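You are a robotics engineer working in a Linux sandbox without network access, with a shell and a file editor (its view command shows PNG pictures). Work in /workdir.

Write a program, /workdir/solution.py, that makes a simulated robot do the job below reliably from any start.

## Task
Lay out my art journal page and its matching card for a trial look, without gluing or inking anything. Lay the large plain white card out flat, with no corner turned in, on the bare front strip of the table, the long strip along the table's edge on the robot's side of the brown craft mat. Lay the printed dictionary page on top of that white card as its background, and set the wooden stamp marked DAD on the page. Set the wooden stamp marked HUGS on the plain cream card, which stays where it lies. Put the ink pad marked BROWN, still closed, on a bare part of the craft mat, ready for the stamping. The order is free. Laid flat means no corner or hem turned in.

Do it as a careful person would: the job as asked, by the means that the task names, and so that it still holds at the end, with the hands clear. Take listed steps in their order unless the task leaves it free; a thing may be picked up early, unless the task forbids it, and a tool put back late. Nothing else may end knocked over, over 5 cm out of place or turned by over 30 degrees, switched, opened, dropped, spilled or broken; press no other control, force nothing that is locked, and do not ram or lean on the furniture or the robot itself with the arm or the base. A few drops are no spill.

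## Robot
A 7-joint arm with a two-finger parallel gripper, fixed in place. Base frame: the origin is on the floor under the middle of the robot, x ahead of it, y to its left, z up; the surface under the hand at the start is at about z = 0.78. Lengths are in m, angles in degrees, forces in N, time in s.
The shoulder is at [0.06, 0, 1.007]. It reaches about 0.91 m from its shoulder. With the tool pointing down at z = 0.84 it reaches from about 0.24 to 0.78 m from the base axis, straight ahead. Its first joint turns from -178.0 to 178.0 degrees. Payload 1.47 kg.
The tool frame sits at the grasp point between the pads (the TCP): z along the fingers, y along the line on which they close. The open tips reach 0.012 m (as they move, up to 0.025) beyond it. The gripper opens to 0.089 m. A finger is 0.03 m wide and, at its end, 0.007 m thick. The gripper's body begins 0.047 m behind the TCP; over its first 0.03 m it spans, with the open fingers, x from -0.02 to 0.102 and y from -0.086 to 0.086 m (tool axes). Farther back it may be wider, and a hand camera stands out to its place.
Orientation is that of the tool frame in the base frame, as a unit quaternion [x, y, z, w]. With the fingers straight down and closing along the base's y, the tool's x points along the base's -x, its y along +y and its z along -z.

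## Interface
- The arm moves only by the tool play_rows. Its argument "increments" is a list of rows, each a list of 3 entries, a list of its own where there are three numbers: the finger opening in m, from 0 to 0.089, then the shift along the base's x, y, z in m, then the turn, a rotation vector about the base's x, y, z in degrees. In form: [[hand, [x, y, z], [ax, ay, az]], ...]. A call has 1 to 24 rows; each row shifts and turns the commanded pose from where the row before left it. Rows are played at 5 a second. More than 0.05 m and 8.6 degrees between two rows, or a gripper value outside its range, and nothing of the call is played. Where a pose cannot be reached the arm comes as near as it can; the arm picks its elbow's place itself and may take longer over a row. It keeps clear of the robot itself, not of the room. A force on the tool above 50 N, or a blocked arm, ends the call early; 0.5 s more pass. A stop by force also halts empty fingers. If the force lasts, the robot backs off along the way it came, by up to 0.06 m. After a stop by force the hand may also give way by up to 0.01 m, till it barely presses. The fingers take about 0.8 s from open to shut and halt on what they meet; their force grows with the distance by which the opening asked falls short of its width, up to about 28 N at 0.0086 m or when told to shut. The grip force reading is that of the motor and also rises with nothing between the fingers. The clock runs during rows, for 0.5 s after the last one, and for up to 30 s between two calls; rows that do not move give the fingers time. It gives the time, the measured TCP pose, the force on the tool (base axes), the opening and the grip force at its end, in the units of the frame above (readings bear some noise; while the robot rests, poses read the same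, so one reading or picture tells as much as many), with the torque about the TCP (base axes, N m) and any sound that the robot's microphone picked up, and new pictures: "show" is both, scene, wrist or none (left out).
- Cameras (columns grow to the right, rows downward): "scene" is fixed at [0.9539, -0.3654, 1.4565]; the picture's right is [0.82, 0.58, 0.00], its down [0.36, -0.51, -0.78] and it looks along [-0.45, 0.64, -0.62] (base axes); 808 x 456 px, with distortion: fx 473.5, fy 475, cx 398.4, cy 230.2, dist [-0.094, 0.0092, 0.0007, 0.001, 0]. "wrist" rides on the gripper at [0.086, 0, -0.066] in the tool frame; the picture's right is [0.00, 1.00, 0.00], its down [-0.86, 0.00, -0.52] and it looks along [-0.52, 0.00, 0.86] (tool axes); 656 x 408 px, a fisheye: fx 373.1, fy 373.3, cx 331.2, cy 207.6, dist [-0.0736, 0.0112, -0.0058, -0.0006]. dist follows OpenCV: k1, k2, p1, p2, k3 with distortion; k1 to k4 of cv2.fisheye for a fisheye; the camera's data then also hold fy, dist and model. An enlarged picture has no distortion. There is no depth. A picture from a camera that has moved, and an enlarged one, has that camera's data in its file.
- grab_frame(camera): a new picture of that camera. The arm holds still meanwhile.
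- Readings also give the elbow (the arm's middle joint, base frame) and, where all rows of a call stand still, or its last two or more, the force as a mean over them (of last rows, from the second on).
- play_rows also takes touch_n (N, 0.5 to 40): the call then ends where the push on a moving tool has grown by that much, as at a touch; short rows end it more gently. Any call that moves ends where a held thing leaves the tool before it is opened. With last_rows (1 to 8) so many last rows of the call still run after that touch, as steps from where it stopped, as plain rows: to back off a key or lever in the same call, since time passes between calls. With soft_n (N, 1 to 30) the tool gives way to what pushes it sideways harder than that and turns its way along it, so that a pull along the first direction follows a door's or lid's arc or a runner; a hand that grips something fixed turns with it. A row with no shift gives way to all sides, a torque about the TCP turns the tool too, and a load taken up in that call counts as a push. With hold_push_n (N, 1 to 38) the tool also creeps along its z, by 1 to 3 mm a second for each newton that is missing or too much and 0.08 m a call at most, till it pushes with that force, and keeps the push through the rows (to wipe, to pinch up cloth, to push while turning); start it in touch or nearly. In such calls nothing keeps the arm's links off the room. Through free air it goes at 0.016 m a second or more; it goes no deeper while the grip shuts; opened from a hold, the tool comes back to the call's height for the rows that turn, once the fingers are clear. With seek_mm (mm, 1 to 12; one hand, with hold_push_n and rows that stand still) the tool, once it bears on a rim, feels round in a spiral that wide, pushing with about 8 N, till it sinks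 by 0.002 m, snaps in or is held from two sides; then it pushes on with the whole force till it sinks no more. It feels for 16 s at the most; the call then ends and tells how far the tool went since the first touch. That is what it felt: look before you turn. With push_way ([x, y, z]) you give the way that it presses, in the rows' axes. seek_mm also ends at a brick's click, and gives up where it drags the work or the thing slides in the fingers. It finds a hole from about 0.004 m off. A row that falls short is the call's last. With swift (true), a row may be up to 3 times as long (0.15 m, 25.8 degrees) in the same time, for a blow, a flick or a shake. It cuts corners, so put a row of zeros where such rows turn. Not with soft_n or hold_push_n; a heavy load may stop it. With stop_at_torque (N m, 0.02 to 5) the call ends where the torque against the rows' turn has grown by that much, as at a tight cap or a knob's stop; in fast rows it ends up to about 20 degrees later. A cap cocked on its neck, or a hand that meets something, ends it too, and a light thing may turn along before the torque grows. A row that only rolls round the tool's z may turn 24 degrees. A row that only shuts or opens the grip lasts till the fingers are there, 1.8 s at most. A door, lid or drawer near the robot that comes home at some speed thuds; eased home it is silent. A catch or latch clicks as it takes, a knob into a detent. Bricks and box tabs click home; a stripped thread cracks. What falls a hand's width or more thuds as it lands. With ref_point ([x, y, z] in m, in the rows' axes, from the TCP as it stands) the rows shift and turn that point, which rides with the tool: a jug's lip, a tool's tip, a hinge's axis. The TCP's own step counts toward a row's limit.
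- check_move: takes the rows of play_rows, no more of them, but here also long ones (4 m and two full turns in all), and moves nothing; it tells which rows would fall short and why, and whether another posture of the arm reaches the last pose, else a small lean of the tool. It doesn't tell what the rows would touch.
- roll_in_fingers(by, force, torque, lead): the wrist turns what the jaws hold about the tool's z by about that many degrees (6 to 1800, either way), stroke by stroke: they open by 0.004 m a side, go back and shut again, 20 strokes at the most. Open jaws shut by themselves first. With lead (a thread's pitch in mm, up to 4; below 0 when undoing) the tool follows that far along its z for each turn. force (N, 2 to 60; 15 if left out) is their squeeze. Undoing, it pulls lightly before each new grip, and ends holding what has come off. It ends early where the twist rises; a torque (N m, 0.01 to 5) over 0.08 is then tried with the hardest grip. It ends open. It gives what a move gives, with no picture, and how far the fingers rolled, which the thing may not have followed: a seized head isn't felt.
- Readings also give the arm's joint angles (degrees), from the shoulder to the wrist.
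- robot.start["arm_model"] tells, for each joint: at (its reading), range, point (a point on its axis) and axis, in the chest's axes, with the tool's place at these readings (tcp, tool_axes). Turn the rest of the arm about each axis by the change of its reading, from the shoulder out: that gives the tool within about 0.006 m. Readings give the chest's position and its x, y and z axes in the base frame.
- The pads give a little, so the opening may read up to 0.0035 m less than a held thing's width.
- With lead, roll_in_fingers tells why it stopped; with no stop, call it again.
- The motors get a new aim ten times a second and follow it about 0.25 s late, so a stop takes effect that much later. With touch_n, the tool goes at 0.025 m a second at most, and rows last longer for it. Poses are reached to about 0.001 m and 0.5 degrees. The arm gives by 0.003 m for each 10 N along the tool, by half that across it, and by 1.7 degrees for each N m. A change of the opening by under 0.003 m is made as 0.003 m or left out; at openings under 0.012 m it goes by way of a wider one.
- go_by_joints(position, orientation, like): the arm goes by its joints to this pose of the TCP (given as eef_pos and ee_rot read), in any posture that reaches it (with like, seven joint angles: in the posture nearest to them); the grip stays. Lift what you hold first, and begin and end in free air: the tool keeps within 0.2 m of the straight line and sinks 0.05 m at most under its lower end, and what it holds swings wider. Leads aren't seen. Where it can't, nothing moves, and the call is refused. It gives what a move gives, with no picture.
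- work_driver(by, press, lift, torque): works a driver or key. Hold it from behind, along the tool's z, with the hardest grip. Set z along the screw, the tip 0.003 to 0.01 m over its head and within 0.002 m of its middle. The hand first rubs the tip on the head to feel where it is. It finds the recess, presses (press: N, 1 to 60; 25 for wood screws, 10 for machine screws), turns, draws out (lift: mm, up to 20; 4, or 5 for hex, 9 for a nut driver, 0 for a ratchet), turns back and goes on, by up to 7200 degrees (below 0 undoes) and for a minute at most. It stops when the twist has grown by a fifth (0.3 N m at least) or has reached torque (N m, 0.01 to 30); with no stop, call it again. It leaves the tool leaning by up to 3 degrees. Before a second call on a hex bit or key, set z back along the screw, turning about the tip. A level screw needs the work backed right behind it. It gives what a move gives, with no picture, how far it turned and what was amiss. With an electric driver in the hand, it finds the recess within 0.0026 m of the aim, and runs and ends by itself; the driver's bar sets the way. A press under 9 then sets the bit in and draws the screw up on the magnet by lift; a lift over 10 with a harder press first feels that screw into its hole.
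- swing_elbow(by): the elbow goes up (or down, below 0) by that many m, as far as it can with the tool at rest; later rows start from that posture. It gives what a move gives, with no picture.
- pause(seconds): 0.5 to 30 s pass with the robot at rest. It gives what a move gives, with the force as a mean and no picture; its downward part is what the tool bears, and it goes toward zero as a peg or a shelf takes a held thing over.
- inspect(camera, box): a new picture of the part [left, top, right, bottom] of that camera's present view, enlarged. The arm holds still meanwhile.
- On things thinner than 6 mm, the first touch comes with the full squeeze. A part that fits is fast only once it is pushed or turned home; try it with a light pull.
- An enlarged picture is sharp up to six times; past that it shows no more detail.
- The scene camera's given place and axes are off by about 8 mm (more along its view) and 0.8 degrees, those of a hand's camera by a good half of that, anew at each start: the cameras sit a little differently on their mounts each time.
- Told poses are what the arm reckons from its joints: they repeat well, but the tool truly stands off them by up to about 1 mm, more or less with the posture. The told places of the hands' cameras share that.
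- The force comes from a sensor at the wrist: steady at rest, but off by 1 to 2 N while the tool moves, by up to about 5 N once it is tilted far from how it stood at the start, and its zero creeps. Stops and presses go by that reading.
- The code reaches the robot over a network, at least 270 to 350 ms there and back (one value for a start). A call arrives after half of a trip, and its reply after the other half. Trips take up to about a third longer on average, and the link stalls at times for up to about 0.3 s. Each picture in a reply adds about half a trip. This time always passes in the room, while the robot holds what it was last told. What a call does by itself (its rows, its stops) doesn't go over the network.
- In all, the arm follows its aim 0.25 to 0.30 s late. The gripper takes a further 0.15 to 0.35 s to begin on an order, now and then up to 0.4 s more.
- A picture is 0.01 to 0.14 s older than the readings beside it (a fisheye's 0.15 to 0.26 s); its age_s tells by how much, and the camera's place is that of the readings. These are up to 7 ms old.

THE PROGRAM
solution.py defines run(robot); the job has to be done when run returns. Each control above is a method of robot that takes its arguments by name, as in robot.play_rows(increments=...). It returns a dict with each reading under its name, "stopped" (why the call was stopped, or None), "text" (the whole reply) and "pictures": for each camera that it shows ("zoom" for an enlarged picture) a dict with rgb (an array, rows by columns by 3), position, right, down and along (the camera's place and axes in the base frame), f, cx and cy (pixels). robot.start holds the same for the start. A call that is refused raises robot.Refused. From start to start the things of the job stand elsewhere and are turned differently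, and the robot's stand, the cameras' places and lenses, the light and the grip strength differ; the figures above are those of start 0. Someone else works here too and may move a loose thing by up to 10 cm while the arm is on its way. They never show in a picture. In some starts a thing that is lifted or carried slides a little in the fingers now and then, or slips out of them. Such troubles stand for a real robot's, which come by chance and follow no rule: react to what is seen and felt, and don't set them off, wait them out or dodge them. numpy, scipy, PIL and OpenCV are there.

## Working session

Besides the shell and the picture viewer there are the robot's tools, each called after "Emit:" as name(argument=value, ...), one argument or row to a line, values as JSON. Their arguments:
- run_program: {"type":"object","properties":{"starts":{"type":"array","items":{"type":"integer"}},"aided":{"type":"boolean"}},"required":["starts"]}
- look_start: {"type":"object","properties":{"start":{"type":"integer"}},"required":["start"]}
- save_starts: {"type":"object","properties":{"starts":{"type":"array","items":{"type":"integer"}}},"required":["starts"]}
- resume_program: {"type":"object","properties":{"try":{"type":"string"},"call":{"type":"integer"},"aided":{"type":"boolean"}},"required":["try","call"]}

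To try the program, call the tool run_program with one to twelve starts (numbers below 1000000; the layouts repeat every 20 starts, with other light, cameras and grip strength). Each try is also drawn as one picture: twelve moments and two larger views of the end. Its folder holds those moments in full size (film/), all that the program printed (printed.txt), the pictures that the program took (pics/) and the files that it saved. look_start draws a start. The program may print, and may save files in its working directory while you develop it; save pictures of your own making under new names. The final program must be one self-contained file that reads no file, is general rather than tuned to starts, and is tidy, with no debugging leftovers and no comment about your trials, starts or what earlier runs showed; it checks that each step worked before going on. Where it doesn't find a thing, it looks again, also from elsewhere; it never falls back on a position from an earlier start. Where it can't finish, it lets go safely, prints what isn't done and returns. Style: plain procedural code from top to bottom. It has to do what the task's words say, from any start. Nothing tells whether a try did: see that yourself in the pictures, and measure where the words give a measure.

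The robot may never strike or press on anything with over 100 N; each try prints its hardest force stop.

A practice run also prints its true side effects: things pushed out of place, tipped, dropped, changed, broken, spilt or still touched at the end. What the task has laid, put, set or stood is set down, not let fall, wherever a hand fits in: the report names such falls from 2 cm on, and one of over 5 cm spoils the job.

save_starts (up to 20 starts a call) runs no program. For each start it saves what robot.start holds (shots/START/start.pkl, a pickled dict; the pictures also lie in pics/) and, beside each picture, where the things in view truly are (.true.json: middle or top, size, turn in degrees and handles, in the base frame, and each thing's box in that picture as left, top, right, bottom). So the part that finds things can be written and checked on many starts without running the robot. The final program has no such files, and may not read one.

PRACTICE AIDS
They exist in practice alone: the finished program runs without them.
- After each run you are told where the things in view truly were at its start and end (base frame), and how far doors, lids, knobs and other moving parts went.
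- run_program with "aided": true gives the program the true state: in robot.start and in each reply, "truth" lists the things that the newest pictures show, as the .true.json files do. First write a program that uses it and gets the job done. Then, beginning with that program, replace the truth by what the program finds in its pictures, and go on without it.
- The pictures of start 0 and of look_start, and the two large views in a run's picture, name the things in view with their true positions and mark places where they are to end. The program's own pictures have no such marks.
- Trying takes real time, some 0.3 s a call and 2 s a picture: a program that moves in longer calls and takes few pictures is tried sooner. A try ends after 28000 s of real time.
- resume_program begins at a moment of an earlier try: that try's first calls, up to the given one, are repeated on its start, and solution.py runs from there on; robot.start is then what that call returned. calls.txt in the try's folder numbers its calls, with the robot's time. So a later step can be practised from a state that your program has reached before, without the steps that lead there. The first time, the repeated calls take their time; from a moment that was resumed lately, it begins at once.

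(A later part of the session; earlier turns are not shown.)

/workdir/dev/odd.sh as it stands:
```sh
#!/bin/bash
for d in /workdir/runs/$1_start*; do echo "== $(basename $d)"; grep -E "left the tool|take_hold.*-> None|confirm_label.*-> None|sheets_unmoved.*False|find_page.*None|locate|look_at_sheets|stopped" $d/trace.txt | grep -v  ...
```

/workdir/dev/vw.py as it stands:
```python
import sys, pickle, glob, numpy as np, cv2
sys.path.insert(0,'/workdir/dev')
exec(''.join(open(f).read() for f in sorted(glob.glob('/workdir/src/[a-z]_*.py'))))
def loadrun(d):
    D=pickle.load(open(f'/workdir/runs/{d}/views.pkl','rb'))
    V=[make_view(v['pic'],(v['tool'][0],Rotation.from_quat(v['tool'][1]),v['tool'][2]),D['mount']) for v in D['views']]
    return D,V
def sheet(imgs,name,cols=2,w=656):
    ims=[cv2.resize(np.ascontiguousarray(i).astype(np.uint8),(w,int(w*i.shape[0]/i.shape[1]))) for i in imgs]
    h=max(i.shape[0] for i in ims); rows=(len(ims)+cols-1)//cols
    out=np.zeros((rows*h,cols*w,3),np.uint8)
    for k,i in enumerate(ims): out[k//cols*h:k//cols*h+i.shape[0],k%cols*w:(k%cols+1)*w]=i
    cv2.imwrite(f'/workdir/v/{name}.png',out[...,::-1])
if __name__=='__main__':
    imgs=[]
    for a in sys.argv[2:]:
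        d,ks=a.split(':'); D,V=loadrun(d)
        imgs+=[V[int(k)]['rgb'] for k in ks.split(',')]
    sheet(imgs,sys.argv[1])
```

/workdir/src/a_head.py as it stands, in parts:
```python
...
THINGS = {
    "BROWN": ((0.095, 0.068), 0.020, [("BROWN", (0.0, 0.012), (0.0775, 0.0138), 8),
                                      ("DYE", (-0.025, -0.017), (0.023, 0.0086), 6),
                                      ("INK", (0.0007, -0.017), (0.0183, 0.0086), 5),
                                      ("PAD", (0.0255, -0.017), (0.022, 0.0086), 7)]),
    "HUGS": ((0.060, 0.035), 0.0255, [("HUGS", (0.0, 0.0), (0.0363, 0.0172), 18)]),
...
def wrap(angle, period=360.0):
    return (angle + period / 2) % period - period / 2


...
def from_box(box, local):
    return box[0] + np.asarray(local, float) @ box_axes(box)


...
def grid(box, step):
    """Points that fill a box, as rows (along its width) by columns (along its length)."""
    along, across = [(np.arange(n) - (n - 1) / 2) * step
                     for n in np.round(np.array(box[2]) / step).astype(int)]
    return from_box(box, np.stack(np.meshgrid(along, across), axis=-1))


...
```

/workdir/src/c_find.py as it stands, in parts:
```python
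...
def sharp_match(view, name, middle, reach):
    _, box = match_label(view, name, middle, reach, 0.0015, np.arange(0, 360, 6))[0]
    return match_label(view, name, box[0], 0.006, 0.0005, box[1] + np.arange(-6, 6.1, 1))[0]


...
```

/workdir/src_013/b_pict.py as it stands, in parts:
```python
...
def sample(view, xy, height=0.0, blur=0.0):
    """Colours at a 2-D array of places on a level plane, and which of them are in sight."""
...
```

Emit:
run_program(
  starts=[400,401,402,403,406,407,409,410,411,415,416,417],
)

```text
start 400: the program ran to its end; ended at 441 s after 241 calls; force stops 0; side effects: none; picture: runs/015_start400/film.png
truly, at the start (base frame, m): white journal card middle [0.545, 0.558, 0.781], its own corners [[0.423, 0.541, 0.781], [0.518, 0.438, 0.781], [0.667, 0.575, 0.781], [0.573, 0.678, 0.781]], 100% lying open; table front strip top [0.361, 0.29, 0.78], turned -45.0 degrees; dictionary page middle [0.64, 0.502, 0.781], its own corners [[0.518, 0.468, 0.781], [0.641, 0.375, 0.783], [0.762, 0.536, 0.783], [0.639, 0.628, 0.781]], 100% lying open; rubber stamp middle [0.304, 0.486, 0.793], turned 47.0 degrees; rubber stamp middle [0.8, 0.035, 0.793], turned 17.0 degrees; cream card panel middle [0.694, 0.467, 0.781], its own corners [[0.617, 0.407, 0.781], [0.722, 0.373, 0.781], [0.771, 0.528, 0.781], [0.666, 0.561, 0.781]], 100% lying open; ink pad middle [0.56, 0.098, 0.788], turned -27.0 degrees; craft mat top [0.58, 0.552, 0.78], turned -45.0 degrees; brown ink pad lid middle [0.56, 0.098, 0.798], turned to -0.0 degrees (shut 0.0, open 105.0)
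truly, at the end (base frame, m): white journal card middle [0.365, 0.305, 0.78], its own corners [[0.34, 0.425, 0.78], [0.244, 0.324, 0.781], [0.391, 0.184, 0.78], [0.487, 0.286, 0.78]], 100% lying open; table front strip top [0.361, 0.29, 0.78], turned -45.0 degrees; dictionary page middle [0.361, 0.3, 0.781], its own corners [[0.342, 0.426, 0.781], [0.235, 0.313, 0.783], [0.381, 0.176, 0.783], [0.487, 0.286, 0.781]], 100% lying open; rubber stamp middle [0.364, 0.302, 0.793], turned 30.0 degrees; rubber stamp middle [0.694, 0.467, 0.794], turned 52.0 degrees; cream card panel middle [0.695, 0.467, 0.781], its own corners [[0.617, 0.407, 0.781], [0.723, 0.373, 0.781], [0.772, 0.527, 0.781], [0.667, 0.561, 0.781]], 100% lying open; ink pad middle [0.523, 0.51, 0.789], turned 18.0 degrees; craft mat top [0.58, 0.552, 0.78], turned -45.0 degrees; brown ink pad lid middle [0.523, 0.51, 0.798], turned to -0.0 degrees (shut 0.0, open 105.0); burnisher middle [0.327, 0.688, 0.783], turned 42.0 degrees; marker middle [0.731, 0.348, 0.787], turned -28.0 degrees; marker cap middle [0.759, 0.401, 0.787], turned -28.0 degrees; glue stick cap middle [0.467, 0.827, 0.863], turned -45.0 degrees; glue stick middle [0.467, 0.827, 0.823], turned -45.0 degrees
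truly, parts that move: brown ink pad lid turns from 0 (shut) to 105 (open) degrees: -0 at the start, -0 to 4.3 on the way, -0 at the end; screw handle turns from 0 (shut) to 360 (open) degrees: 0 at the start, 0 to 0 on the way, 0 at the end; press crank turns from 0 (shut) to 360 (open) degrees: -0 at the start, -0 to -0 on the way, -0 at the end; blue ink pad lid turns from 0 (shut) to 105 (open) degrees: -0 at the start, -0 to -0 on the way, -0 at the end; embossing folder turns from 0 (shut) to 97 (open) degrees: -0 at the start, -0 to -0 on the way, -0 at the end; press carriage slides from 0 (shut) to 265 (open) mm: -0 at the start, -0 to -0 on the way, -0 at the end; press platen slides from 0 (shut) to 41 (open) mm: 0 at the start, 0 to 0 on the way, 0 at the end
The trial layout is done.

start 401: the program ran to its end; ended at 345 s after 179 calls; force stops 0; side effects: none; picture: runs/015_start401/film.png
truly, at the start (base frame, m): white journal card middle [0.51, 0.594, 0.781], its own corners [[0.388, 0.577, 0.781], [0.482, 0.474, 0.781], [0.632, 0.611, 0.781], [0.537, 0.714, 0.781]], 100% lying open; table front strip top [0.325, 0.325, 0.78], turned -45.0 degrees; dictionary page middle [0.604, 0.537, 0.781], its own corners [[0.482, 0.504, 0.781], [0.606, 0.41, 0.783], [0.726, 0.571, 0.783], [0.604, 0.664, 0.781]], 100% lying open; rubber stamp middle [0.08, 0.606, 0.793], turned -28.0 degrees; rubber stamp middle [0.829, 0.181, 0.793], turned -118.0 degrees; cream card panel middle [0.658, 0.503, 0.781], its own corners [[0.581, 0.442, 0.781], [0.687, 0.409, 0.781], [0.736, 0.563, 0.781], [0.63, 0.597, 0.781]], 100% lying open; ink pad middle [0.588, 0.169, 0.788], turned 111.0 degrees; craft mat top [0.544, 0.587, 0.78],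 turned -45.0 degrees; burnisher middle [0.291, 0.723, 0.783], turned 42.0 degrees; press crank middle [0.034, 0.912, 0.891], turned to -0.0 degrees (shut 0.0, open 360.0); embossing folder middle [0.224, 0.9, 0.819], turned to -0.0 degrees (shut 0.0, open 97.0)
truly, at the end (base frame, m): white journal card middle [0.333, 0.343, 0.78], its own corners [[0.308, 0.463, 0.78], [0.211, 0.362, 0.781], [0.358, 0.222, 0.78], [0.454, 0.323, 0.78]], 100% lying open; table front strip top [0.325, 0.325, 0.78], turned -45.0 degrees; dictionary page middle [0.324, 0.335, 0.781], its own corners [[0.306, 0.46, 0.781], [0.197, 0.349, 0.783], [0.343, 0.21, 0.783], [0.45, 0.32, 0.781]], 100% lying open; rubber stamp middle [0.33, 0.339, 0.793], turned -68.0 degrees; rubber stamp middle [0.661, 0.504, 0.794], turned -95.0 degrees; cream card panel middle [0.659, 0.503, 0.781], its own corners [[0.582, 0.442, 0.781], [0.688, 0.409, 0.781], [0.736, 0.564, 0.781], [0.63, 0.597, 0.781]], 100% lying open; ink pad middle [0.49, 0.544, 0.789], turned 142.0 degrees; craft mat top [0.544, 0.587, 0.78], turned -45.0 degrees; brown ink pad lid middle [0.49, 0.544, 0.798], turned to -0.0 degrees (shut 0.0, open 105.0); marker middle [0.695, 0.383, 0.787], turned -28.0 degrees; marker cap middle [0.723, 0.436, 0.787], turned -28.0 degrees; burnisher middle [0.291, 0.723, 0.783], turned 42.0 degrees; glue stick cap middle [0.431, 0.863, 0.863], turned -45.0 degrees; glue stick middle [0.431, 0.863, 0.823], turned -45.0 degrees
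truly, parts that move: press crank turns from 0 (shut) to 360 (open) degrees: -0 at the start, -0 to -0 on the way, -0 at the end; embossing folder turns from 0 (shut) to 97 (open) degrees: -0 at the start, -0 to -0 on the way, -0 at the end; brown ink pad lid turns from 0 (shut) to 105 (open) degrees: -0 at the start, -0 to -0 on the way, -0 at the end; screw handle turns from 0 (shut) to 360 (open) degrees: 0 at the start, 0 to 0 on the way, 0 at the end; blue ink pad lid turns from 0 (shut) to 105 (open) degrees: -0 at the start, -0 to -0 on the way, -0 at the end; press platen slides from 0 (shut) to 41 (open) mm: 0 at the start, 0 to 0 on the way, 0 at the end; press carriage slides from 0 (shut) to 265 (open) mm: -0 at the start, -0 to -0 on the way, -0 at the end; press roller turns from 0 (shut) to 360 (open) degrees: -0 at the start, -0 to -0 on the way, -0 at the end
The trial layout is done.

start 402: the program ran to its end; ended at 340 s after 183 calls; force stops 0; side effects: none; picture: runs/015_start402/film.png
truly, at the start (base frame, m): white journal card middle [0.51, 0.523, 0.781], its own corners [[0.388, 0.506, 0.781], [0.482, 0.403, 0.781], [0.632, 0.54, 0.781], [0.537, 0.643, 0.781]], 100% lying open; table front strip top [0.325, 0.255, 0.78], turned -45.0 degrees; dictionary page middle [0.604, 0.467, 0.781], its own corners [[0.482, 0.433, 0.781], [0.606, 0.339, 0.783], [0.726, 0.501, 0.783], [0.604, 0.593, 0.781]], 100% lying open; rubber stamp middle [0.32, 0.359, 0.793], turned -160.0 degrees; rubber stamp middle [0.778, 0.099, 0.793], turned 175.0 degrees; cream card panel middle [0.659, 0.432, 0.781], its own corners [[0.581, 0.372, 0.781], [0.687, 0.338, 0.781], [0.736, 0.493, 0.781], [0.63, 0.526, 0.781]], 100%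 lying open; ink pad middle [0.611, 0.031, 0.788], turned -10.0 degrees; craft mat top [0.544, 0.516, 0.78], turned -45.0 degrees
truly, at the end (base frame, m): white journal card middle [0.333, 0.268, 0.78], its own corners [[0.308, 0.389, 0.78], [0.211, 0.288, 0.781], [0.357, 0.147, 0.78], [0.454, 0.248, 0.78]], 100% lying open; table front strip top [0.325, 0.255, 0.78], turned -45.0 degrees; dictionary page middle [0.328, 0.264, 0.781], its own corners [[0.309, 0.39, 0.781], [0.202, 0.277, 0.783], [0.348, 0.14, 0.783], [0.454, 0.251, 0.781]], 100% lying open; rubber stamp middle [0.331, 0.266, 0.793], turned -165.0 degrees; rubber stamp middle [0.659, 0.433, 0.794], turned -159.0 degrees; cream card panel middle [0.658, 0.432, 0.781], its own corners [[0.581, 0.372, 0.781], [0.687, 0.338, 0.781], [0.736, 0.493, 0.781], [0.63, 0.526, 0.781]], 100% lying open; ink pad middle [0.539, 0.533, 0.789], turned 35.0 degrees; craft mat top [0.544, 0.516, 0.78], turned -45.0 degrees
truly, parts that move: brown ink pad lid turns from 0 (shut) to 105 (open) degrees: -0 at the start, -0 to -0 on the way, -0 at the end; screw handle turns from 0 (shut) to 360 (open) degrees: 0 at the start, 0 to 0 on the way, 0 at the end; press crank turns from 0 (shut) to 360 (open) degrees: -0 at the start, -0 to -0 on the way, -0 at the end; blue ink pad lid turns from 0 (shut) to 105 (open) degrees: -0 at the start, -0 to -0 on the way, -0 at the end; press platen slides from 0 (shut) to 41 (open) mm: 0 at the start, 0 to 0 on the way, 0 at the end
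The trial layout is done.

start 403: the program ran to its end; ended at 365 s after 206 calls; force stops 0; side effects: none; picture: runs/015_start403/film.png
truly, at the start (base frame, m): white journal card middle [0.545, 0.559, 0.781], its own corners [[0.423, 0.541, 0.781], [0.518, 0.438, 0.781], [0.667, 0.576, 0.781], [0.573, 0.679, 0.781]], 100% lying open; table front strip top [0.361, 0.29, 0.78], turned -45.0 degrees; dictionary page middle [0.64, 0.502, 0.781], its own corners [[0.518, 0.469, 0.781], [0.641, 0.375, 0.783], [0.761, 0.536, 0.783], [0.639, 0.629, 0.781]], 100% lying open; rubber stamp middle [0.029, 0.61, 0.793], turned -65.0 degrees; rubber stamp middle [0.795, 0.282, 0.793], turned 170.0 degrees; cream card panel middle [0.694, 0.468, 0.781], its own corners [[0.616, 0.407, 0.781], [0.722, 0.374, 0.781], [0.771, 0.528, 0.781], [0.665, 0.562, 0.781]], 100% lying open; ink pad middle [0.462, 0.131, 0.788], turned -117.0 degrees; craft mat top [0.58, 0.552, 0.78], turned -45.0 degrees; brown ink pad lid middle [0.462, 0.131, 0.798], turned to -0.0 degrees (shut 0.0, open 105.0)
truly, at the end (base frame, m): white journal card middle [0.369, 0.306, 0.78], its own corners [[0.348, 0.427, 0.78], [0.248, 0.329, 0.781], [0.391, 0.184, 0.78], [0.49, 0.283, 0.78]], 100% lying open; table front strip top [0.361, 0.29, 0.78], turned -45.0 degrees; dictionary page middle [0.365, 0.301, 0.781], its own corners [[0.348, 0.427, 0.781], [0.238, 0.317, 0.783], [0.382, 0.176, 0.783], [0.49, 0.285, 0.781]], 100% lying open; rubber stamp middle [0.367, 0.303, 0.793], turned -121.0 degrees; rubber stamp middle [0.695, 0.466, 0.794], turned -173.0 degrees; cream card panel middle [0.695, 0.469, 0.781], its own corners [[0.618, 0.408, 0.781], [0.725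, 0.375, 0.781], [0.772, 0.53, 0.781], [0.666, 0.563, 0.781]], 100% lying open; ink pad middle [0.525, 0.51, 0.789], turned -88.0 degrees; craft mat top [0.58, 0.552, 0.78], turned -45.0 degrees; brown ink pad lid middle [0.525, 0.51, 0.798], turned to -0.0 degrees (shut 0.0, open 105.0)
truly, parts that move: brown ink pad lid turns from 0 (shut) to 105 (open) degrees: -0 at the start, -0 to 2.6 on the way, -0 at the end; screw handle turns from 0 (shut) to 360 (open) degrees: 0 at the start, 0 to 0 on the way, 0 at the end; press crank turns from 0 (shut) to 360 (open) degrees: -0 at the start, -0 to -0 on the way, -0 at the end; blue ink pad lid turns from 0 (shut) to 105 (open) degrees: -0 at the start, -0 to -0 on the way, -0 at the end; embossing folder turns from 0 (shut) to 97 (open) degrees: -0 at the start, -0 to -0 on the way, -0 at the end; press carriage slides from 0 (shut) to 265 (open) mm: -0 at the start, -0 to -0 on the way, -0 at the end; press roller turns from 0 (shut) to 360 (open) degrees: -0 at the start, -0 to -0 on the way, -0 at the end
The trial layout is done.

start 406: the program ran to its end; ended at 316 s after 170 calls; force stops 0; side effects: none; picture: runs/015_start406/film.png
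truly, at the start (base frame, m): white journal card middle [0.404, 0.558, 0.781], its own corners [[0.282, 0.541, 0.781], [0.376, 0.438, 0.781], [0.526, 0.575, 0.781], [0.432, 0.678, 0.781]], 100% lying open; table front strip top [0.219, 0.29, 0.78], turned -45.0 degrees; dictionary page middle [0.499, 0.502, 0.781], its own corners [[0.376, 0.468, 0.781], [0.5, 0.375, 0.783], [0.62, 0.536, 0.783], [0.498, 0.628, 0.781]], 100% lying open; rubber stamp middle [0.015, 0.555, 0.793], turned 72.0 degrees; rubber stamp middle [0.67, 0.088, 0.793], turned 37.0 degrees; cream card panel middle [0.553, 0.467, 0.781], its own corners [[0.475, 0.407, 0.781], [0.581, 0.373, 0.781], [0.63, 0.528, 0.781], [0.524, 0.561, 0.781]], 100% lying open; ink pad middle [0.332, 0.088, 0.788], turned -36.0 degrees; craft mat top [0.438, 0.552, 0.78], turned -45.0 degrees; burnisher middle [0.186, 0.688, 0.783], turned 42.0 degrees
truly, at the end (base frame, m): white journal card middle [0.223, 0.306, 0.78], its own corners [[0.199, 0.427, 0.78], [0.101, 0.327, 0.781], [0.246, 0.185, 0.78], [0.344, 0.285, 0.78]], 100% lying open; table front strip top [0.219, 0.29, 0.78], turned -45.0 degrees; dictionary page middle [0.219, 0.301, 0.781], its own corners [[0.2, 0.427, 0.781], [0.092, 0.316, 0.783], [0.237, 0.177, 0.783], [0.344, 0.287, 0.781]], 100% lying open; rubber stamp middle [0.223, 0.305, 0.793], turned 32.0 degrees; rubber stamp middle [0.553, 0.467, 0.794], turned 73.0 degrees; cream card panel middle [0.552, 0.467, 0.781], its own corners [[0.475, 0.407, 0.781], [0.581, 0.373, 0.781], [0.63, 0.528, 0.781], [0.524, 0.561, 0.781]], 100% lying open; ink pad middle [0.382, 0.51, 0.789], turned -2.0 degrees; craft mat top [0.438, 0.552, 0.78], turned -45.0 degrees; brown ink pad lid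 middle [0.382, 0.51, 0.798], turned to -0.0 degrees (shut 0.0, open 105.0); marker middle [0.589, 0.348, 0.787], turned -28.0 degrees; marker cap middle [0.617, 0.401, 0.787], turned -28.0 degrees; burnisher middle [0.186, 0.688, 0.783], turned 42.0 degrees; glue stick cap middle [0.325, 0.827, 0.863], turned -45.0 degrees; glue stick middle [0.325, 0.827, 0.823], turned -45.0 degrees
truly, parts that move: screw handle turns from 0 (shut) to 360 (open) degrees: 0 at the start, 0 to 0 on the way, 0 at the end; brown ink pad lid turns from 0 (shut) to 105 (open) degrees: -0 at the start, -0 to 0.1 on the way, -0 at the end; press crank turns from 0 (shut) to 360 (open) degrees: -0 at the start, -0 to -0 on the way, -0 at the end; blue ink pad lid turns from 0 (shut) to 105 (open) degrees: -0 at the start, -0 to -0 on the way, -0 at the end; press platen slides from 0 (shut) to 41 (open) mm: 0 at the start, 0 to 0 on the way, 0 at the end; embossing folder turns from 0 (shut) to 97 (open) degrees: -0 at the start, -0 to -0 on the way, -0 at the end; press carriage slides from 0 (shut) to 265 (open) mm: -0 at the start, -0 to -0 on the way, -0 at the end; press roller turns from 0 (shut) to 360 (open) degrees: -0 at the start, -0 to -0 on the way, -0 at the end
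The trial layout is done.

start 407: the program ran to its end; ended at 303 s after 160 calls; force stops 0; side effects: none; picture: runs/015_start407/film.png
truly, at the start (base frame, m): white journal card middle [0.681, 0.109, 0.781], its own corners [[0.582, 0.183, 0.781], [0.576, 0.044, 0.781], [0.779, 0.035, 0.781], [0.785, 0.174, 0.781]], 100% lying open; table front strip top [0.36, 0.05, 0.78], turned -90.0 degrees; dictionary page middle [0.707, 0.002, 0.781], its own corners [[0.597, 0.065, 0.781], [0.618, -0.089, 0.783], [0.817, -0.06, 0.783], [0.797, 0.092, 0.781]], 100% lying open; rubber stamp middle [0.281, 0.453, 0.793], turned 84.0 degrees; rubber stamp middle [0.614, -0.378, 0.793], turned -172.0 degrees; cream card panel middle [0.721, -0.06, 0.781], its own corners [[0.624, -0.048, 0.781], [0.675, -0.147, 0.781], [0.819, -0.072, 0.781], [0.768, 0.026, 0.781]], 100% lying open; ink pad middle [0.382, -0.367, 0.788], turned 95.0 degrees; craft mat top [0.7, 0.08, 0.78], turned -90.0 degrees; burnisher middle [0.618, 0.355, 0.783], turned -3.0 degrees
truly, at the end (base frame, m): white journal card middle [0.374, 0.06, 0.78], its own corners [[0.443, 0.162, 0.78], [0.303, 0.16, 0.781], [0.305, -0.043, 0.78], [0.445, -0.041, 0.78]], 100% lying open; table front strip top [0.36, 0.05, 0.78], turned -90.0 degrees; dictionary page middle [0.368, 0.059, 0.781], its own corners [[0.444, 0.16, 0.781], [0.289, 0.159, 0.783], [0.293, -0.042, 0.783], [0.446, -0.041, 0.781]], 100% lying open; rubber stamp middle [0.372, 0.058, 0.793], turned 56.0 degrees; rubber stamp middle [0.722, -0.062, 0.794], turned -141.0 degrees; cream card panel middle [0.722, -0.059, 0.781], its own corners [[0.624, -0.049, 0.781], [0.677, -0.147, 0.781], [0.819, -0.07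, 0.781], [0.767, 0.028, 0.781]], 100% lying open; ink pad middle [0.631, 0.091, 0.789], turned 159.0 degrees; craft mat top [0.7, 0.08, 0.78], turned -90.0 degrees; brown ink pad lid middle [0.631, 0.091, 0.798], turned to -0.0 degrees (shut 0.0, open 105.0)
truly, parts that move: brown ink pad lid turns from 0 (shut) to 105 (open) degrees: -0 at the start, -0 to -0 on the way, -0 at the end; screw handle turns from 0 (shut) to 360 (open) degrees: 0 at the start, 0 to 0 on the way, 0 at the end; press platen slides from 0 (shut) to 41 (open) mm: 0 at the start, 0 to 0 on the way, 0 at the end; press crank turns from 0 (shut) to 360 (open) degrees: -0 at the start, -0 to -0 on the way, -0 at the end; blue ink pad lid turns from 0 (shut) to 105 (open) degrees: -0 at the start, -0 to -0 on the way, -0 at the end; embossing folder turns from 0 (shut) to 97 (open) degrees: -0 at the start, -0 to -0 on the way, -0 at the end; press carriage slides from 0 (shut) to 265 (open) mm: -0 at the start, -0 to -0 on the way, -0 at the end
The trial layout is done.

start 409: the program ran to its end; ended at 347 s after 185 calls; force stops 0; side effects: none; picture: runs/015_start409/film.png
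truly, at the start (base frame, m): white journal card middle [0.475, 0.559, 0.781], its own corners [[0.353, 0.541, 0.781], [0.447, 0.438, 0.781], [0.597, 0.576, 0.781], [0.502, 0.679, 0.781]], 100% lying open; table front strip top [0.29, 0.29, 0.78], turned -45.0 degrees; dictionary page middle [0.569, 0.502, 0.781], its own corners [[0.447, 0.469, 0.781], [0.571, 0.375, 0.783], [0.691, 0.536, 0.783], [0.569, 0.629, 0.781]], 100% lying open; rubber stamp middle [0.213, 0.456, 0.793], turned 135.0 degrees; rubber stamp middle [0.694, 0.196, 0.793], turned 133.0 degrees; cream card panel middle [0.623, 0.468, 0.781], its own corners [[0.546, 0.407, 0.781], [0.652, 0.374, 0.781], [0.701, 0.528, 0.781], [0.595, 0.562, 0.781]], 100% lying open; ink pad middle [0.456, 0.069, 0.788], turned 30.0 degrees; craft mat top [0.509, 0.552, 0.78], turned -45.0 degrees; brown ink pad lid middle [0.456, 0.069, 0.798], turned to -0.0 degrees (shut 0.0, open 105.0); marker middle [0.66, 0.348, 0.787], turned -28.0 degrees
truly, at the end (base frame, m): white journal card middle [0.297, 0.303, 0.78], its own corners [[0.274, 0.424, 0.78], [0.176, 0.325, 0.781], [0.319, 0.182, 0.78], [0.418, 0.281, 0.78]], 100% lying open; table front strip top [0.29, 0.29, 0.78], turned -45.0 degrees; dictionary page middle [0.292, 0.299, 0.781], its own corners [[0.274, 0.424, 0.781], [0.165, 0.313, 0.783], [0.31, 0.174, 0.783], [0.418, 0.283, 0.781]], 100% lying open; rubber stamp middle [0.293, 0.301, 0.793], turned 112.0 degrees; rubber stamp middle [0.624, 0.467, 0.794], turned -155.0 degrees; cream card panel middle [0.623, 0.467, 0.781], its own corners [[0.545, 0.407, 0.781], [0.651, 0.373, 0.781], [0.7, 0.528, 0.781], [0.594, 0.561, 0.781]], 100% lying open; ink pad middle [0.452, 0.51, 0.789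], turned 67.0 degrees; craft mat top [0.509, 0.552, 0.78], turned -45.0 degrees; brown ink pad lid middle [0.452, 0.51, 0.798], turned to -0.0 degrees (shut 0.0, open 105.0); marker middle [0.66, 0.348, 0.787], turned -28.0 degrees; marker cap middle [0.688, 0.401, 0.787], turned -28.0 degrees; burnisher middle [0.256, 0.688, 0.783], turned 42.0 degrees; glue stick cap middle [0.396, 0.827, 0.863], turned -45.0 degrees; glue stick middle [0.396, 0.827, 0.823], turned -45.0 degrees
truly, parts that move: brown ink pad lid turns from 0 (shut) to 105 (open) degrees: -0 at the start, -0 to -0 on the way, -0 at the end; screw handle turns from 0 (shut) to 360 (open) degrees: 0 at the start, 0 to 0 on the way, 0 at the end; press crank turns from 0 (shut) to 360 (open) degrees: -0 at the start, -0 to -0 on the way, -0 at the end; blue ink pad lid turns from 0 (shut) to 105 (open) degrees: -0 at the start, -0 to -0 on the way, -0 at the end; embossing folder turns from 0 (shut) to 97 (open) degrees: -0 at the start, -0 to -0 on the way, -0 at the end; press carriage slides from 0 (shut) to 265 (open) mm: -0 at the start, -0 to -0 on the way, -0 at the end; press platen slides from 0 (shut) to 41 (open) mm: 0 at the start, 0 to 0 on the way, 0 at the end
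The trial layout is done.

start 410: the program ran to its end; ended at 342 s after 191 calls; force stops 0; side effects: none; picture: runs/015_start410/film.png
truly, at the start (base frame, m): white journal card middle [0.439, 0.523, 0.781], its own corners [[0.317, 0.506, 0.781], [0.412, 0.403, 0.781], [0.561, 0.54, 0.781], [0.467, 0.643, 0.781]], 100% lying open; table front strip top [0.254, 0.255, 0.78], turned -45.0 degrees; dictionary page middle [0.534, 0.467, 0.781], its own corners [[0.412, 0.433, 0.781], [0.535, 0.339, 0.783], [0.655, 0.501, 0.783], [0.533, 0.593, 0.781]], 100% lying open; rubber stamp middle [0.227, 0.34, 0.793], turned -158.0 degrees; rubber stamp middle [0.559, 0.14, 0.793], turned 49.0 degrees; cream card panel middle [0.588, 0.432, 0.781], its own corners [[0.51, 0.372, 0.781], [0.616, 0.338, 0.781], [0.665, 0.493, 0.781], [0.559, 0.526, 0.781]], 100% lying open; ink pad middle [0.635, 0.021, 0.788], turned -162.0 degrees; craft mat top [0.474, 0.516, 0.78], turned -45.0 degrees; burnisher middle [0.221, 0.653, 0.783], turned 42.0 degrees; embossing folder middle [0.153, 0.829, 0.819], turned to -0.0 degrees (shut 0.0, open 97.0); press crank middle [-0.036, 0.841, 0.891], turned to -0.0 degrees (shut 0.0, open 360.0); press carriage middle [0.148, 0.834, 0.81], slid to -0.0 (shut 0.0, open 0.265); glue stick cap middle [0.36, 0.792, 0.863], turned -45.0 degrees
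truly, at the end (base frame, m): white journal card middle [0.26, 0.267, 0.78], its own corners [[0.234, 0.388, 0.78], [0.138, 0.286, 0.781], [0.286, 0.147, 0.78], [0.382, 0.249, 0.78]], 100% lying open; table front strip top [0.254, 0.255, 0.78], turned -45.0 degrees; dictionary page middle [0.252, 0.259, 0.781], its own corners [[0.233, 0.384, 0.781], [0.125, 0.273, 0.783], [0.271, 0.135, 0.783], [0.378, 0.245, 0.781]], 100% lying open; rubber stamp middle [0.256, 0.264, 0.793], turned -172.0 degrees; rubber stamp middle [0.589, 0.433, 0.794], turned 54.0 degrees; cream card panel middle [0.588, 0.432, 0.781], its own corners [[0.51, 0.372, 0.781], [0.616, 0.338, 0.781], [0.665, 0.493, 0.781], [0.559, 0.526, 0.781]], 100% lying open; ink pad middle [0.419, 0.475, 0.789], turned -112.0 degrees; craft mat top [0.474, 0.516, 0.78], turned -45.0 degrees; brown ink pad lid middle [0.419, 0.475, 0.798], turned to -0.0 degrees (shut 0.0, open 105.0); marker middle [0.625, 0.313, 0.787], turned -28.0 degrees; marker cap middle [0.652, 0.366, 0.787], turned -28.0 degrees; burnisher middle [0.221, 0.653, 0.783], turned 42.0 degrees; glue stick cap middle [0.36, 0.792, 0.863], turned -45.0 degrees; glue stick middle [0.36, 0.792, 0.823], turned -45.0 degrees
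truly, parts that move: embossing folder turns from 0 (shut) to 97 (open) degrees: -0 at the start, -0 to -0 on the way, -0 at the end; press crank turns from 0 (shut) to 360 (open) degrees: -0 at the start, -0 to -0 on the way, -0 at the end; press carriage slides from 0 (shut) to 265 (open) mm: -0 at the start, -0 to -0 on the way, -0 at the end; brown ink pad lid turns from 0 (shut) to 105 (open) degrees: -0 at the start, -0 to 0.1 on the way, -0 at the end; screw handle turns from 0 (shut) to 360 (open) degrees: 0 at the start, 0 to 0 on the way, 0 at the end; blue ink pad lid turns from 0 (shut) to 105 (open) degrees: -0 at the start, -0 to -0 on the way, -0 at the end; press platen slides from 0 (shut) to 41 (open) mm: 0 at the start, 0 to 0 on the way, 0 at the end
The trial layout is done.

start 411: the program ran to its end; ended at 373 s after 197 calls; force stops 0; side effects: none; picture: runs/015_start411/film.png
truly, at the start (base frame, m): white journal card middle [0.475, 0.559, 0.781], its own corners [[0.353, 0.541, 0.781], [0.447, 0.438, 0.781], [0.597, 0.576, 0.781], [0.502, 0.679, 0.781]], 100% lying open; table front strip top [0.29, 0.29, 0.78], turned -45.0 degrees; dictionary page middle [0.569, 0.502, 0.781], its own corners [[0.447, 0.469, 0.781], [0.571, 0.375, 0.783], [0.691, 0.536, 0.783], [0.569, 0.629, 0.781]], 100% lying open; rubber stamp middle [0.154, 0.543, 0.793], turned -68.0 degrees; rubber stamp middle [0.686, 0.218, 0.793], turned 86.0 degrees; cream card panel middle [0.623, 0.468, 0.781], its own corners [[0.546, 0.407, 0.781], [0.652, 0.374, 0.781], [0.701, 0.528, 0.781], [0.595, 0.562, 0.781]], 100% lying open; ink pad middle [0.643, -0.081, 0.788], turned 93.0 degrees; craft mat top [0.509, 0.552, 0.78],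 turned -45.0 degrees; marker middle [0.66, 0.348, 0.787], turned -28.0 degrees
truly, at the end (base frame, m): white journal card middle [0.295, 0.303, 0.78], its own corners [[0.27, 0.424, 0.78], [0.174, 0.322, 0.781], [0.321, 0.183, 0.78], [0.417, 0.284, 0.78]], 100% lying open; table front strip top [0.29, 0.29, 0.78], turned -45.0 degrees; dictionary page middle [0.287, 0.295, 0.781], its own corners [[0.268, 0.42, 0.781], [0.16, 0.309, 0.784], [0.305, 0.17, 0.783], [0.412, 0.28, 0.781]], 100% lying open; rubber stamp middle [0.289, 0.302, 0.793], turned -98.0 degrees; rubber stamp middle [0.624, 0.47, 0.794], turned 55.0 degrees; cream card panel middle [0.623, 0.468, 0.781], its own corners [[0.546, 0.407, 0.781], [0.652, 0.374, 0.781], [0.701, 0.528, 0.781], [0.595, 0.562, 0.781]], 100% lying open; ink pad middle [0.453, 0.511, 0.789], turned 157.0 degrees; craft mat top [0.509, 0.552, 0.78], turned -45.0 degrees; brown ink pad lid middle [0.453, 0.511, 0.798], turned to -0.0 degrees (shut 0.0, open 105.0); marker middle [0.66, 0.348, 0.787], turned -28.0 degrees; burnisher middle [0.256, 0.688, 0.783], turned 42.0 degrees; marker cap middle [0.688, 0.401, 0.787], turned -28.0 degrees; glue stick cap middle [0.396, 0.827, 0.863], turned -45.0 degrees; glue stick middle [0.396, 0.827, 0.823], turned -45.0 degrees
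truly, parts that move: screw handle turns from 0 (shut) to 360 (open) degrees: 0 at the start, 0 to 0 on the way, 0 at the end; brown ink pad lid turns from 0 (shut) to 105 (open) degrees: -0 at the start, -0 to -0 on the way, -0 at the end; press crank turns from 0 (shut) to 360 (open) degrees: -0 at the start, -0 to -0 on the way, -0 at the end; blue ink pad lid turns from 0 (shut) to 105 (open) degrees: -0 at the start, -0 to -0 on the way, -0 at the end; press platen slides from 0 (shut) to 41 (open) mm: 0 at the start, 0 to 0 on the way, 0 at the end; embossing folder turns from 0 (shut) to 97 (open) degrees: -0 at the start, -0 to -0 on the way, -0 at the end; press carriage slides from 0 (shut) to 265 (open) mm: -0 at the start, -0 to -0 on the way, -0 at the end; press roller turns from 0 (shut) to 360 (open) degrees: -0 at the start, -0 to -0 on the way, -0 at the end
The trial layout is done.

start 415: the program ran to its end; ended at 347 s after 196 calls; force stops 0; side effects: none; picture: runs/015_start415/film.png
truly, at the start (base frame, m): white journal card middle [0.475, 0.488, 0.781], its own corners [[0.353, 0.471, 0.781], [0.447, 0.368, 0.781], [0.597, 0.505, 0.781], [0.502, 0.608, 0.781]], 100% lying open; table front strip top [0.29, 0.219, 0.78], turned -45.0 degrees; dictionary page middle [0.569, 0.431, 0.781], its own corners [[0.447, 0.398, 0.781], [0.571, 0.304, 0.783], [0.691, 0.465, 0.783], [0.569, 0.558, 0.781]], 100% lying open; rubber stamp middle [0.159, 0.339, 0.793], turned -64.0 degrees; rubber stamp middle [0.735, 0.007, 0.793], turned 3.0 degrees; cream card panel middle [0.623, 0.397, 0.781], its own corners [[0.546, 0.336, 0.781], [0.652, 0.303, 0.781], [0.701, 0.457, 0.781], [0.595, 0.491, 0.781]], 100%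 lying open; ink pad middle [0.535, 0.045, 0.788], turned 164.0 degrees; craft mat top [0.509, 0.481, 0.78], turned -45.0 degrees; brown ink pad lid middle [0.535, 0.045, 0.798], turned to -0.0 degrees (shut 0.0, open 105.0)
truly, at the end (base frame, m): white journal card middle [0.295, 0.236, 0.78], its own corners [[0.272, 0.357, 0.78], [0.174, 0.257, 0.781], [0.319, 0.115, 0.78], [0.416, 0.215, 0.78]], 100% lying open; table front strip top [0.29, 0.219, 0.78], turned -45.0 degrees; dictionary page middle [0.29, 0.231, 0.781], its own corners [[0.272, 0.356, 0.781], [0.164, 0.245, 0.783], [0.309, 0.106, 0.783], [0.416, 0.216, 0.781]], 100% lying open; rubber stamp middle [0.294, 0.233, 0.793], turned -90.0 degrees; rubber stamp middle [0.624, 0.396, 0.794], turned 36.0 degrees; cream card panel middle [0.623, 0.397, 0.781], its own corners [[0.546, 0.336, 0.781], [0.651, 0.303, 0.781], [0.7, 0.457, 0.781], [0.594, 0.491, 0.781]], 100% lying open; ink pad middle [0.454, 0.439, 0.789], turned -147.0 degrees; craft mat top [0.509, 0.481, 0.78], turned -45.0 degrees; brown ink pad lid middle [0.454, 0.439, 0.798], turned to -0.0 degrees (shut 0.0, open 105.0); marker middle [0.66, 0.277, 0.787], turned -28.0 degrees; burnisher middle [0.256, 0.617, 0.783], turned 42.0 degrees; marker cap middle [0.688, 0.33, 0.787], turned -28.0 degrees; glue stick cap middle [0.396, 0.757, 0.863], turned -45.0 degrees; glue stick middle [0.396, 0.757, 0.823], turned -45.0 degrees
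truly, parts that move: brown ink pad lid turns from 0 (shut) to 105 (open) degrees: -0 at the start, -0 to -0 on the way, -0 at the end; screw handle turns from 0 (shut) to 360 (open) degrees: 0 at the start, 0 to 0 on the way, 0 at the end; press crank turns from 0 (shut) to 360 (open) degrees: -0 at the start, -0 to -0 on the way, -0 at the end; blue ink pad lid turns from 0 (shut) to 105 (open) degrees: -0 at the start, -0 to -0 on the way, -0 at the end; embossing folder turns from 0 (shut) to 97 (open) degrees: -0 at the start, -0 to -0 on the way, -0 at the end; press carriage slides from 0 (shut) to 265 (open) mm: -0 at the start, -0 to -0 on the way, -0 at the end; press platen slides from 0 (shut) to 41 (open) mm: 0 at the start, 0 to 0 on the way, 0 at the end
The trial layout is done.

start 416: the program ran to its end; ended at 391 s after 213 calls; force stops 0; side effects: none; picture: runs/015_start416/film.png
truly, at the start (base frame, m): white journal card middle [0.475, 0.629, 0.781], its own corners [[0.352, 0.612, 0.781], [0.447, 0.509, 0.781], [0.597, 0.646, 0.781], [0.502, 0.749, 0.781]], 100% lying open; table front strip top [0.29, 0.361, 0.78], turned -45.0 degrees; dictionary page middle [0.569, 0.573, 0.781], its own corners [[0.447, 0.539, 0.781], [0.571, 0.445, 0.783], [0.691, 0.607, 0.783], [0.568, 0.699, 0.781]], 100% lying open; rubber stamp middle [0.189, 0.354, 0.793], turned 120.0 degrees; rubber stamp middle [0.711, 0.228, 0.793], turned 169.0 degrees; cream card panel middle [0.623, 0.538, 0.781], its own corners [[0.546, 0.478, 0.781], [0.652, 0.444, 0.781], [0.7, 0.599, 0.781], [0.595, 0.632, 0.781]], 100% lying open; ink pad middle [0.427, 0.361, 0.788], turned 40.0 degrees; craft mat top [0.509, 0.622, 0.78], turned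 -45.0 degrees; brown ink pad lid middle [0.427, 0.361, 0.798], turned to -0.0 degrees (shut 0.0, open 105.0); marker middle [0.66, 0.419, 0.787], turned -28.0 degrees; marker cap middle [0.688, 0.472, 0.787], turned -28.0 degrees
truly, at the end (base frame, m): white journal card middle [0.294, 0.375, 0.78], its own corners [[0.265, 0.495, 0.78], [0.172, 0.39, 0.781], [0.323, 0.255, 0.78], [0.416, 0.359, 0.78]], 100% lying open; table front strip top [0.29, 0.361, 0.78], turned -45.0 degrees; dictionary page middle [0.285, 0.367, 0.781], its own corners [[0.263, 0.492, 0.781], [0.158, 0.377, 0.784], [0.308, 0.243, 0.783], [0.411, 0.356, 0.781]], 100% lying open; rubber stamp middle [0.289, 0.373, 0.793], turned 104.0 degrees; rubber stamp middle [0.625, 0.539, 0.794], turned -166.0 degrees; cream card panel middle [0.622, 0.539, 0.781], its own corners [[0.545, 0.478, 0.781], [0.651, 0.445, 0.781], [0.698, 0.6, 0.781], [0.592, 0.633, 0.781]], 100% lying open; ink pad middle [0.454, 0.581, 0.789], turned 41.0 degrees; craft mat top [0.509, 0.622, 0.78], turned -45.0 degrees; brown ink pad lid middle [0.454, 0.581, 0.798], turned to -0.0 degrees (shut 0.0, open 105.0)
truly, parts that move: brown ink pad lid turns from 0 (shut) to 105 (open) degrees: -0 at the start, -0 to -0 on the way, -0 at the end; screw handle turns from 0 (shut) to 360 (open) degrees: 0 at the start, 0 to 0 on the way, 0 at the end; press crank turns from 0 (shut) to 360 (open) degrees: -0 at the start, -0 to -0 on the way, -0 at the end; blue ink pad lid turns from 0 (shut) to 105 (open) degrees: -0 at the start, -0 to -0 on the way, -0 at the end; press platen slides from 0 (shut) to 41 (open) mm: 0 at the start, 0 to 0 on the way, 0 at the end
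The trial layout is done.

start 417: the program ran to its end; ended at 320 s after 167 calls; force stops 0; side effects: none; picture: runs/015_start417/film.png
truly, at the start (base frame, m): white journal card middle [0.475, 0.558, 0.781], its own corners [[0.353, 0.541, 0.781], [0.447, 0.438, 0.781], [0.597, 0.575, 0.781], [0.502, 0.678, 0.781]], 100% lying open; table front strip top [0.29, 0.29, 0.78], turned -45.0 degrees; dictionary page middle [0.569, 0.502, 0.781], its own corners [[0.447, 0.468, 0.781], [0.571, 0.375, 0.783], [0.691, 0.536, 0.783], [0.569, 0.628, 0.781]], 100% lying open; rubber stamp middle [0.0, 0.525, 0.793], turned 28.0 degrees; rubber stamp middle [0.751, 0.034, 0.793], turned -97.0 degrees; cream card panel middle [0.623, 0.467, 0.781], its own corners [[0.546, 0.407, 0.781], [0.652, 0.373, 0.781], [0.701, 0.528, 0.781], [0.595, 0.561, 0.781]], 100% lying open; ink pad middle [0.581, -0.103, 0.788], turned -30.0 degrees; craft mat top [0.509, 0.552, 0.78], turned -45.0 degrees; marker middle [0.66, 0.348, 0.787], turned -28.0 degrees; marker cap middle [0.688, 0.401, 0.787], turned -28.0 degrees
truly, at the end (base frame, m): white journal card middle [0.296, 0.304, 0.78], its own corners [[0.272, 0.425, 0.78], [0.174, 0.326, 0.781], [0.319, 0.183, 0.78], [0.417, 0.283, 0.78]], 100% lying open; table front strip top [0.29, 0.29, 0.78], turned -45.0 degrees; dictionary page middle [0.291, 0.299, 0.781], its own corners [[0.272, 0.425, 0.781], [0.164, 0.313, 0.783], [0.31, 0.175, 0.783], [0.416, 0.285, 0.781]], 100% lying open; rubber stamp middle [0.292, 0.3, 0.793], turned -22.0 degrees; rubber stamp middle [0.624, 0.469, 0.794], turned -110.0 degrees; cream card panel middle [0.623, 0.467, 0.781], its own corners [[0.546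, 0.406, 0.781], [0.652, 0.373, 0.781], [0.701, 0.527, 0.781], [0.595, 0.561, 0.781]], 100% lying open; ink pad middle [0.451, 0.509, 0.789], turned 37.0 degrees; craft mat top [0.509, 0.552, 0.78], turned -45.0 degrees; brown ink pad lid middle [0.451, 0.509, 0.798], turned to -0.0 degrees (shut 0.0, open 105.0); marker middle [0.66, 0.348, 0.787], turned -28.0 degrees; burnisher middle [0.256, 0.688, 0.783], turned 42.0 degrees; marker cap middle [0.688, 0.401, 0.787], turned -28.0 degrees; glue stick cap middle [0.396, 0.827, 0.863], turned -45.0 degrees; glue stick middle [0.396, 0.827, 0.823], turned -45.0 degrees
truly, parts that move: screw handle turns from 0 (shut) to 360 (open) degrees: 0 at the start, 0 to 0 on the way, 0 at the end; press platen slides from 0 (shut) to 41 (open) mm: 0 at the start, 0 to 0 on the way, 0 at the end; brown ink pad lid turns from 0 (shut) to 105 (open) degrees: -0 at the start, -0 to -0 on the way, -0 at the end; press crank turns from 0 (shut) to 360 (open) degrees: -0 at the start, -0 to -0 on the way, -0 at the end; blue ink pad lid turns from 0 (shut) to 105 (open) degrees: -0 at the start, -0 to -0 on the way, -0 at the end; embossing folder turns from 0 (shut) to 97 (open) degrees: -0 at the start, -0 to -0 on the way, -0 at the end; press carriage slides from 0 (shut) to 265 (open) mm: -0 at the start, -0 to -0 on the way, -0 at the end
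The trial layout is done.
```

```bash
cd /workdir && dev/odd.sh 015 105 | grep -v look_at_sheets; for d in runs/015_start*; do echo -n "$(grep -c ' slide ' $d/trace.txt) "; done
```

```text
== 015_start400
 231.5     play 28 {} P(0.2977 -0.3286 h0.0629 y-71 t0) o 0.0561 row 7: the held thing left the tool; the
 235.1 confirm_label view BROWN B(0.2978 -0.3290 a18.9) 0.012 -> None 
 239.6 locate  BROWN -> B(0.3107 -0.3347 a19.0) 
 269.3     play 28 {} P(0.2910 -0.3185 h0.0631 y-68 t1) o 0.0561 row 8: the held thing left the tool; the
 272.9 confirm_label view BROWN B(0.2911 -0.3188 a21.8) 0.012 -> None 
 277.5 locate  BROWN -> B(0.3115 -0.3329 a19.0) 
 439.1 locate  BROWN -> B(-0.0110 -0.0708 a63.0) 
== 015_start401
 344.1 locate  BROWN -> B(-0.0076 -0.0708 a-173.0) 
== 015_start402
 235.7 locate  BROWN -> B(-0.0140 0.0069 a80.0) 
== 015_start403
  66.7 confirm_label view BROWN B(0.2147 -0.3821 a-72.0) 0.004 -> None 
  66.7 take_hold  BROWN (0.2800 -0.3797) -> None o 0.0889
  71.6 locate  BROWN -> B(0.2201 -0.3154 a-72.0) 
== 015_start406
 257.0 confirm_label view DAD B(-0.3013 -0.2979 a117.0) 0.004 -> None 
 257.0 take_hold  DAD (0.0218 -0.3305) -> None o 0.0889
 261.3 locate  DAD -> B(-0.3011 -0.2978 a117.0) 
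 314.7 locate  BROWN -> B(-0.0099 -0.0701 a43.0) 
== 015_start407
 248.7 confirm_label view DAD B(-0.3590 -0.4061 a174.1) 0.012 -> None 
 248.7 take_hold  DAD (0.0211 -0.3311) -> None o 0.0887
 252.7 locate  DAD -> B(-0.3725 -0.4193 a174.1) 
== 015_start409
 345.8 locate  BROWN -> B(-0.0102 -0.0714 a112.0) 
== 015_start410
 284.8 confirm_label view DAD B(-0.2005 -0.3001 a82.0) 0.012 -> None 
 284.8 take_hold  DAD (0.0236 -0.3337) -> None o 0.0888
 289.5 locate  DAD -> B(-0.1997 -0.2997 a-98.0) 
 340.4 locate  BROWN -> B(-0.0095 -0.0693 a-67.0) 
== 015_start411
 175.2     play 38 {} P(0.4016 -0.2826 h0.0623 y-115 t-0) o 0.0561 row 15: the held thing left the tool; 
 178.8 confirm_label view BROWN B(0.4016 -0.2828 a155.5) 0.012 -> None 
 184.3 locate  BROWN -> B(0.4545 -0.3083 a148.9) 
 271.7     play 27 {} P(0.2916 -0.1858 h0.0721 y39 t10) o 0.0228 row 12: the held thing left the tool; th
 276.0 confirm_label view HUGS B(0.2904 -0.1836 a129.5) 0.012 -> None 
 281.7 locate  HUGS -> B(0.3271 -0.1476 a129.9) 
 304.7     play 7 {'touch_n': 4.0} P(0.1413 0.0177 h0.0688 y10 t10) o 0.0228 row 2: the held thing left t
 371.7 locate  BROWN -> B(-0.0096 -0.0704 a-158.1) 
== 015_start415
 322.7 confirm_label view DAD B(0.0227 -0.3301 a-45.5) 0.012 -> None 
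 327.1 locate  DAD -> B(0.0231 -0.3295 a-45.0) 
 346.2 locate  BROWN -> B(-0.0088 -0.0703 a-102.0) 
== 015_start416
  58.3 confirm_label view BROWN B(0.1263 -0.2446 a84.9) 0.004 -> None 
  58.3 take_hold  BROWN (0.2800 -0.2602) -> None o 0.0888
  62.3 locate  BROWN -> B(0.0434 -0.2678 a84.9) 
== 015_start417
 159.6 confirm_label view BROWN B(0.5121 -0.4130 a15.1) 0.004 -> None 
 159.6 take_hold  BROWN (-0.0100 -0.0700) -> None o 0.0887
 164.2 locate  BROWN -> B(0.5640 -0.3866 a17.1) 
 214.5     play 3 {} P(-0.0128 -0.0628 h0.0820 y7 t12) o 0.004 row 3: the held thing left the tool; the c
 318.3 locate  BROWN -> B(-0.0107 -0.0731 a82.1) 
3 4 3 3 3 3 3 3 3 3 3 3 
```

```bash
cd /workdir && cat > dev/cf.py <<'EOF'
exec(open('/workdir/dev/vw.py').read().split("if __name__")[0])
import re
ims=[]
for d in sorted(glob.glob('runs/01[45]*/views.pkl')):
    d=d.split('/')[1]; D,V=loadrun(d); mat=D['mat']
    for l in open(f'runs/{d}/trace.txt'):
        m=re.search(r'snapshot (\d+)',l)
        if m: k=int(m[1])
        m=re.search(r'confirm_label view (\w+) B\((\S+) (\S+) a(\S+)\) (\S+) -> (\S+)',l)
        if m and m[1]!='BROWN':
            n=m[1]; e=(from_box(mat,[float(m[2]),float(m[3])]),mat[1]+float(m[4]),THINGS[n][0])
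            s,b=sharp_match(V[k],n,e[0],0.02)
            if m[6]=='None' or s<0.5:
                print(d,k,n,m[6][:4],'score %.2f off %.4f ang %.1f'%(s,np.linalg.norm(b[0]-e[0]),wrap(b[1]-e[1])))
                ims.append(sample(V[k],grid((e[0],e[1],(0.1,0.08)),0.0004),0.0255)[0][::-1])
sheet(ims,'m',cols=min(6,len(ims)),w=200)
EOF
python3 dev/cf.py
```

```text
015_start406 36 DAD None score 0.63 off 0.0006 ang 180.0
015_start407 29 DAD None score 0.87 off 0.0186 ang 0.0
015_start410 44 DAD None score 0.86 off 0.0006 ang -180.0
015_start411 41 HUGS None score 0.15 off 0.0213 ang 119.4
015_start415 49 DAD None score 0.19 off 0.0370 ang 129.5
```

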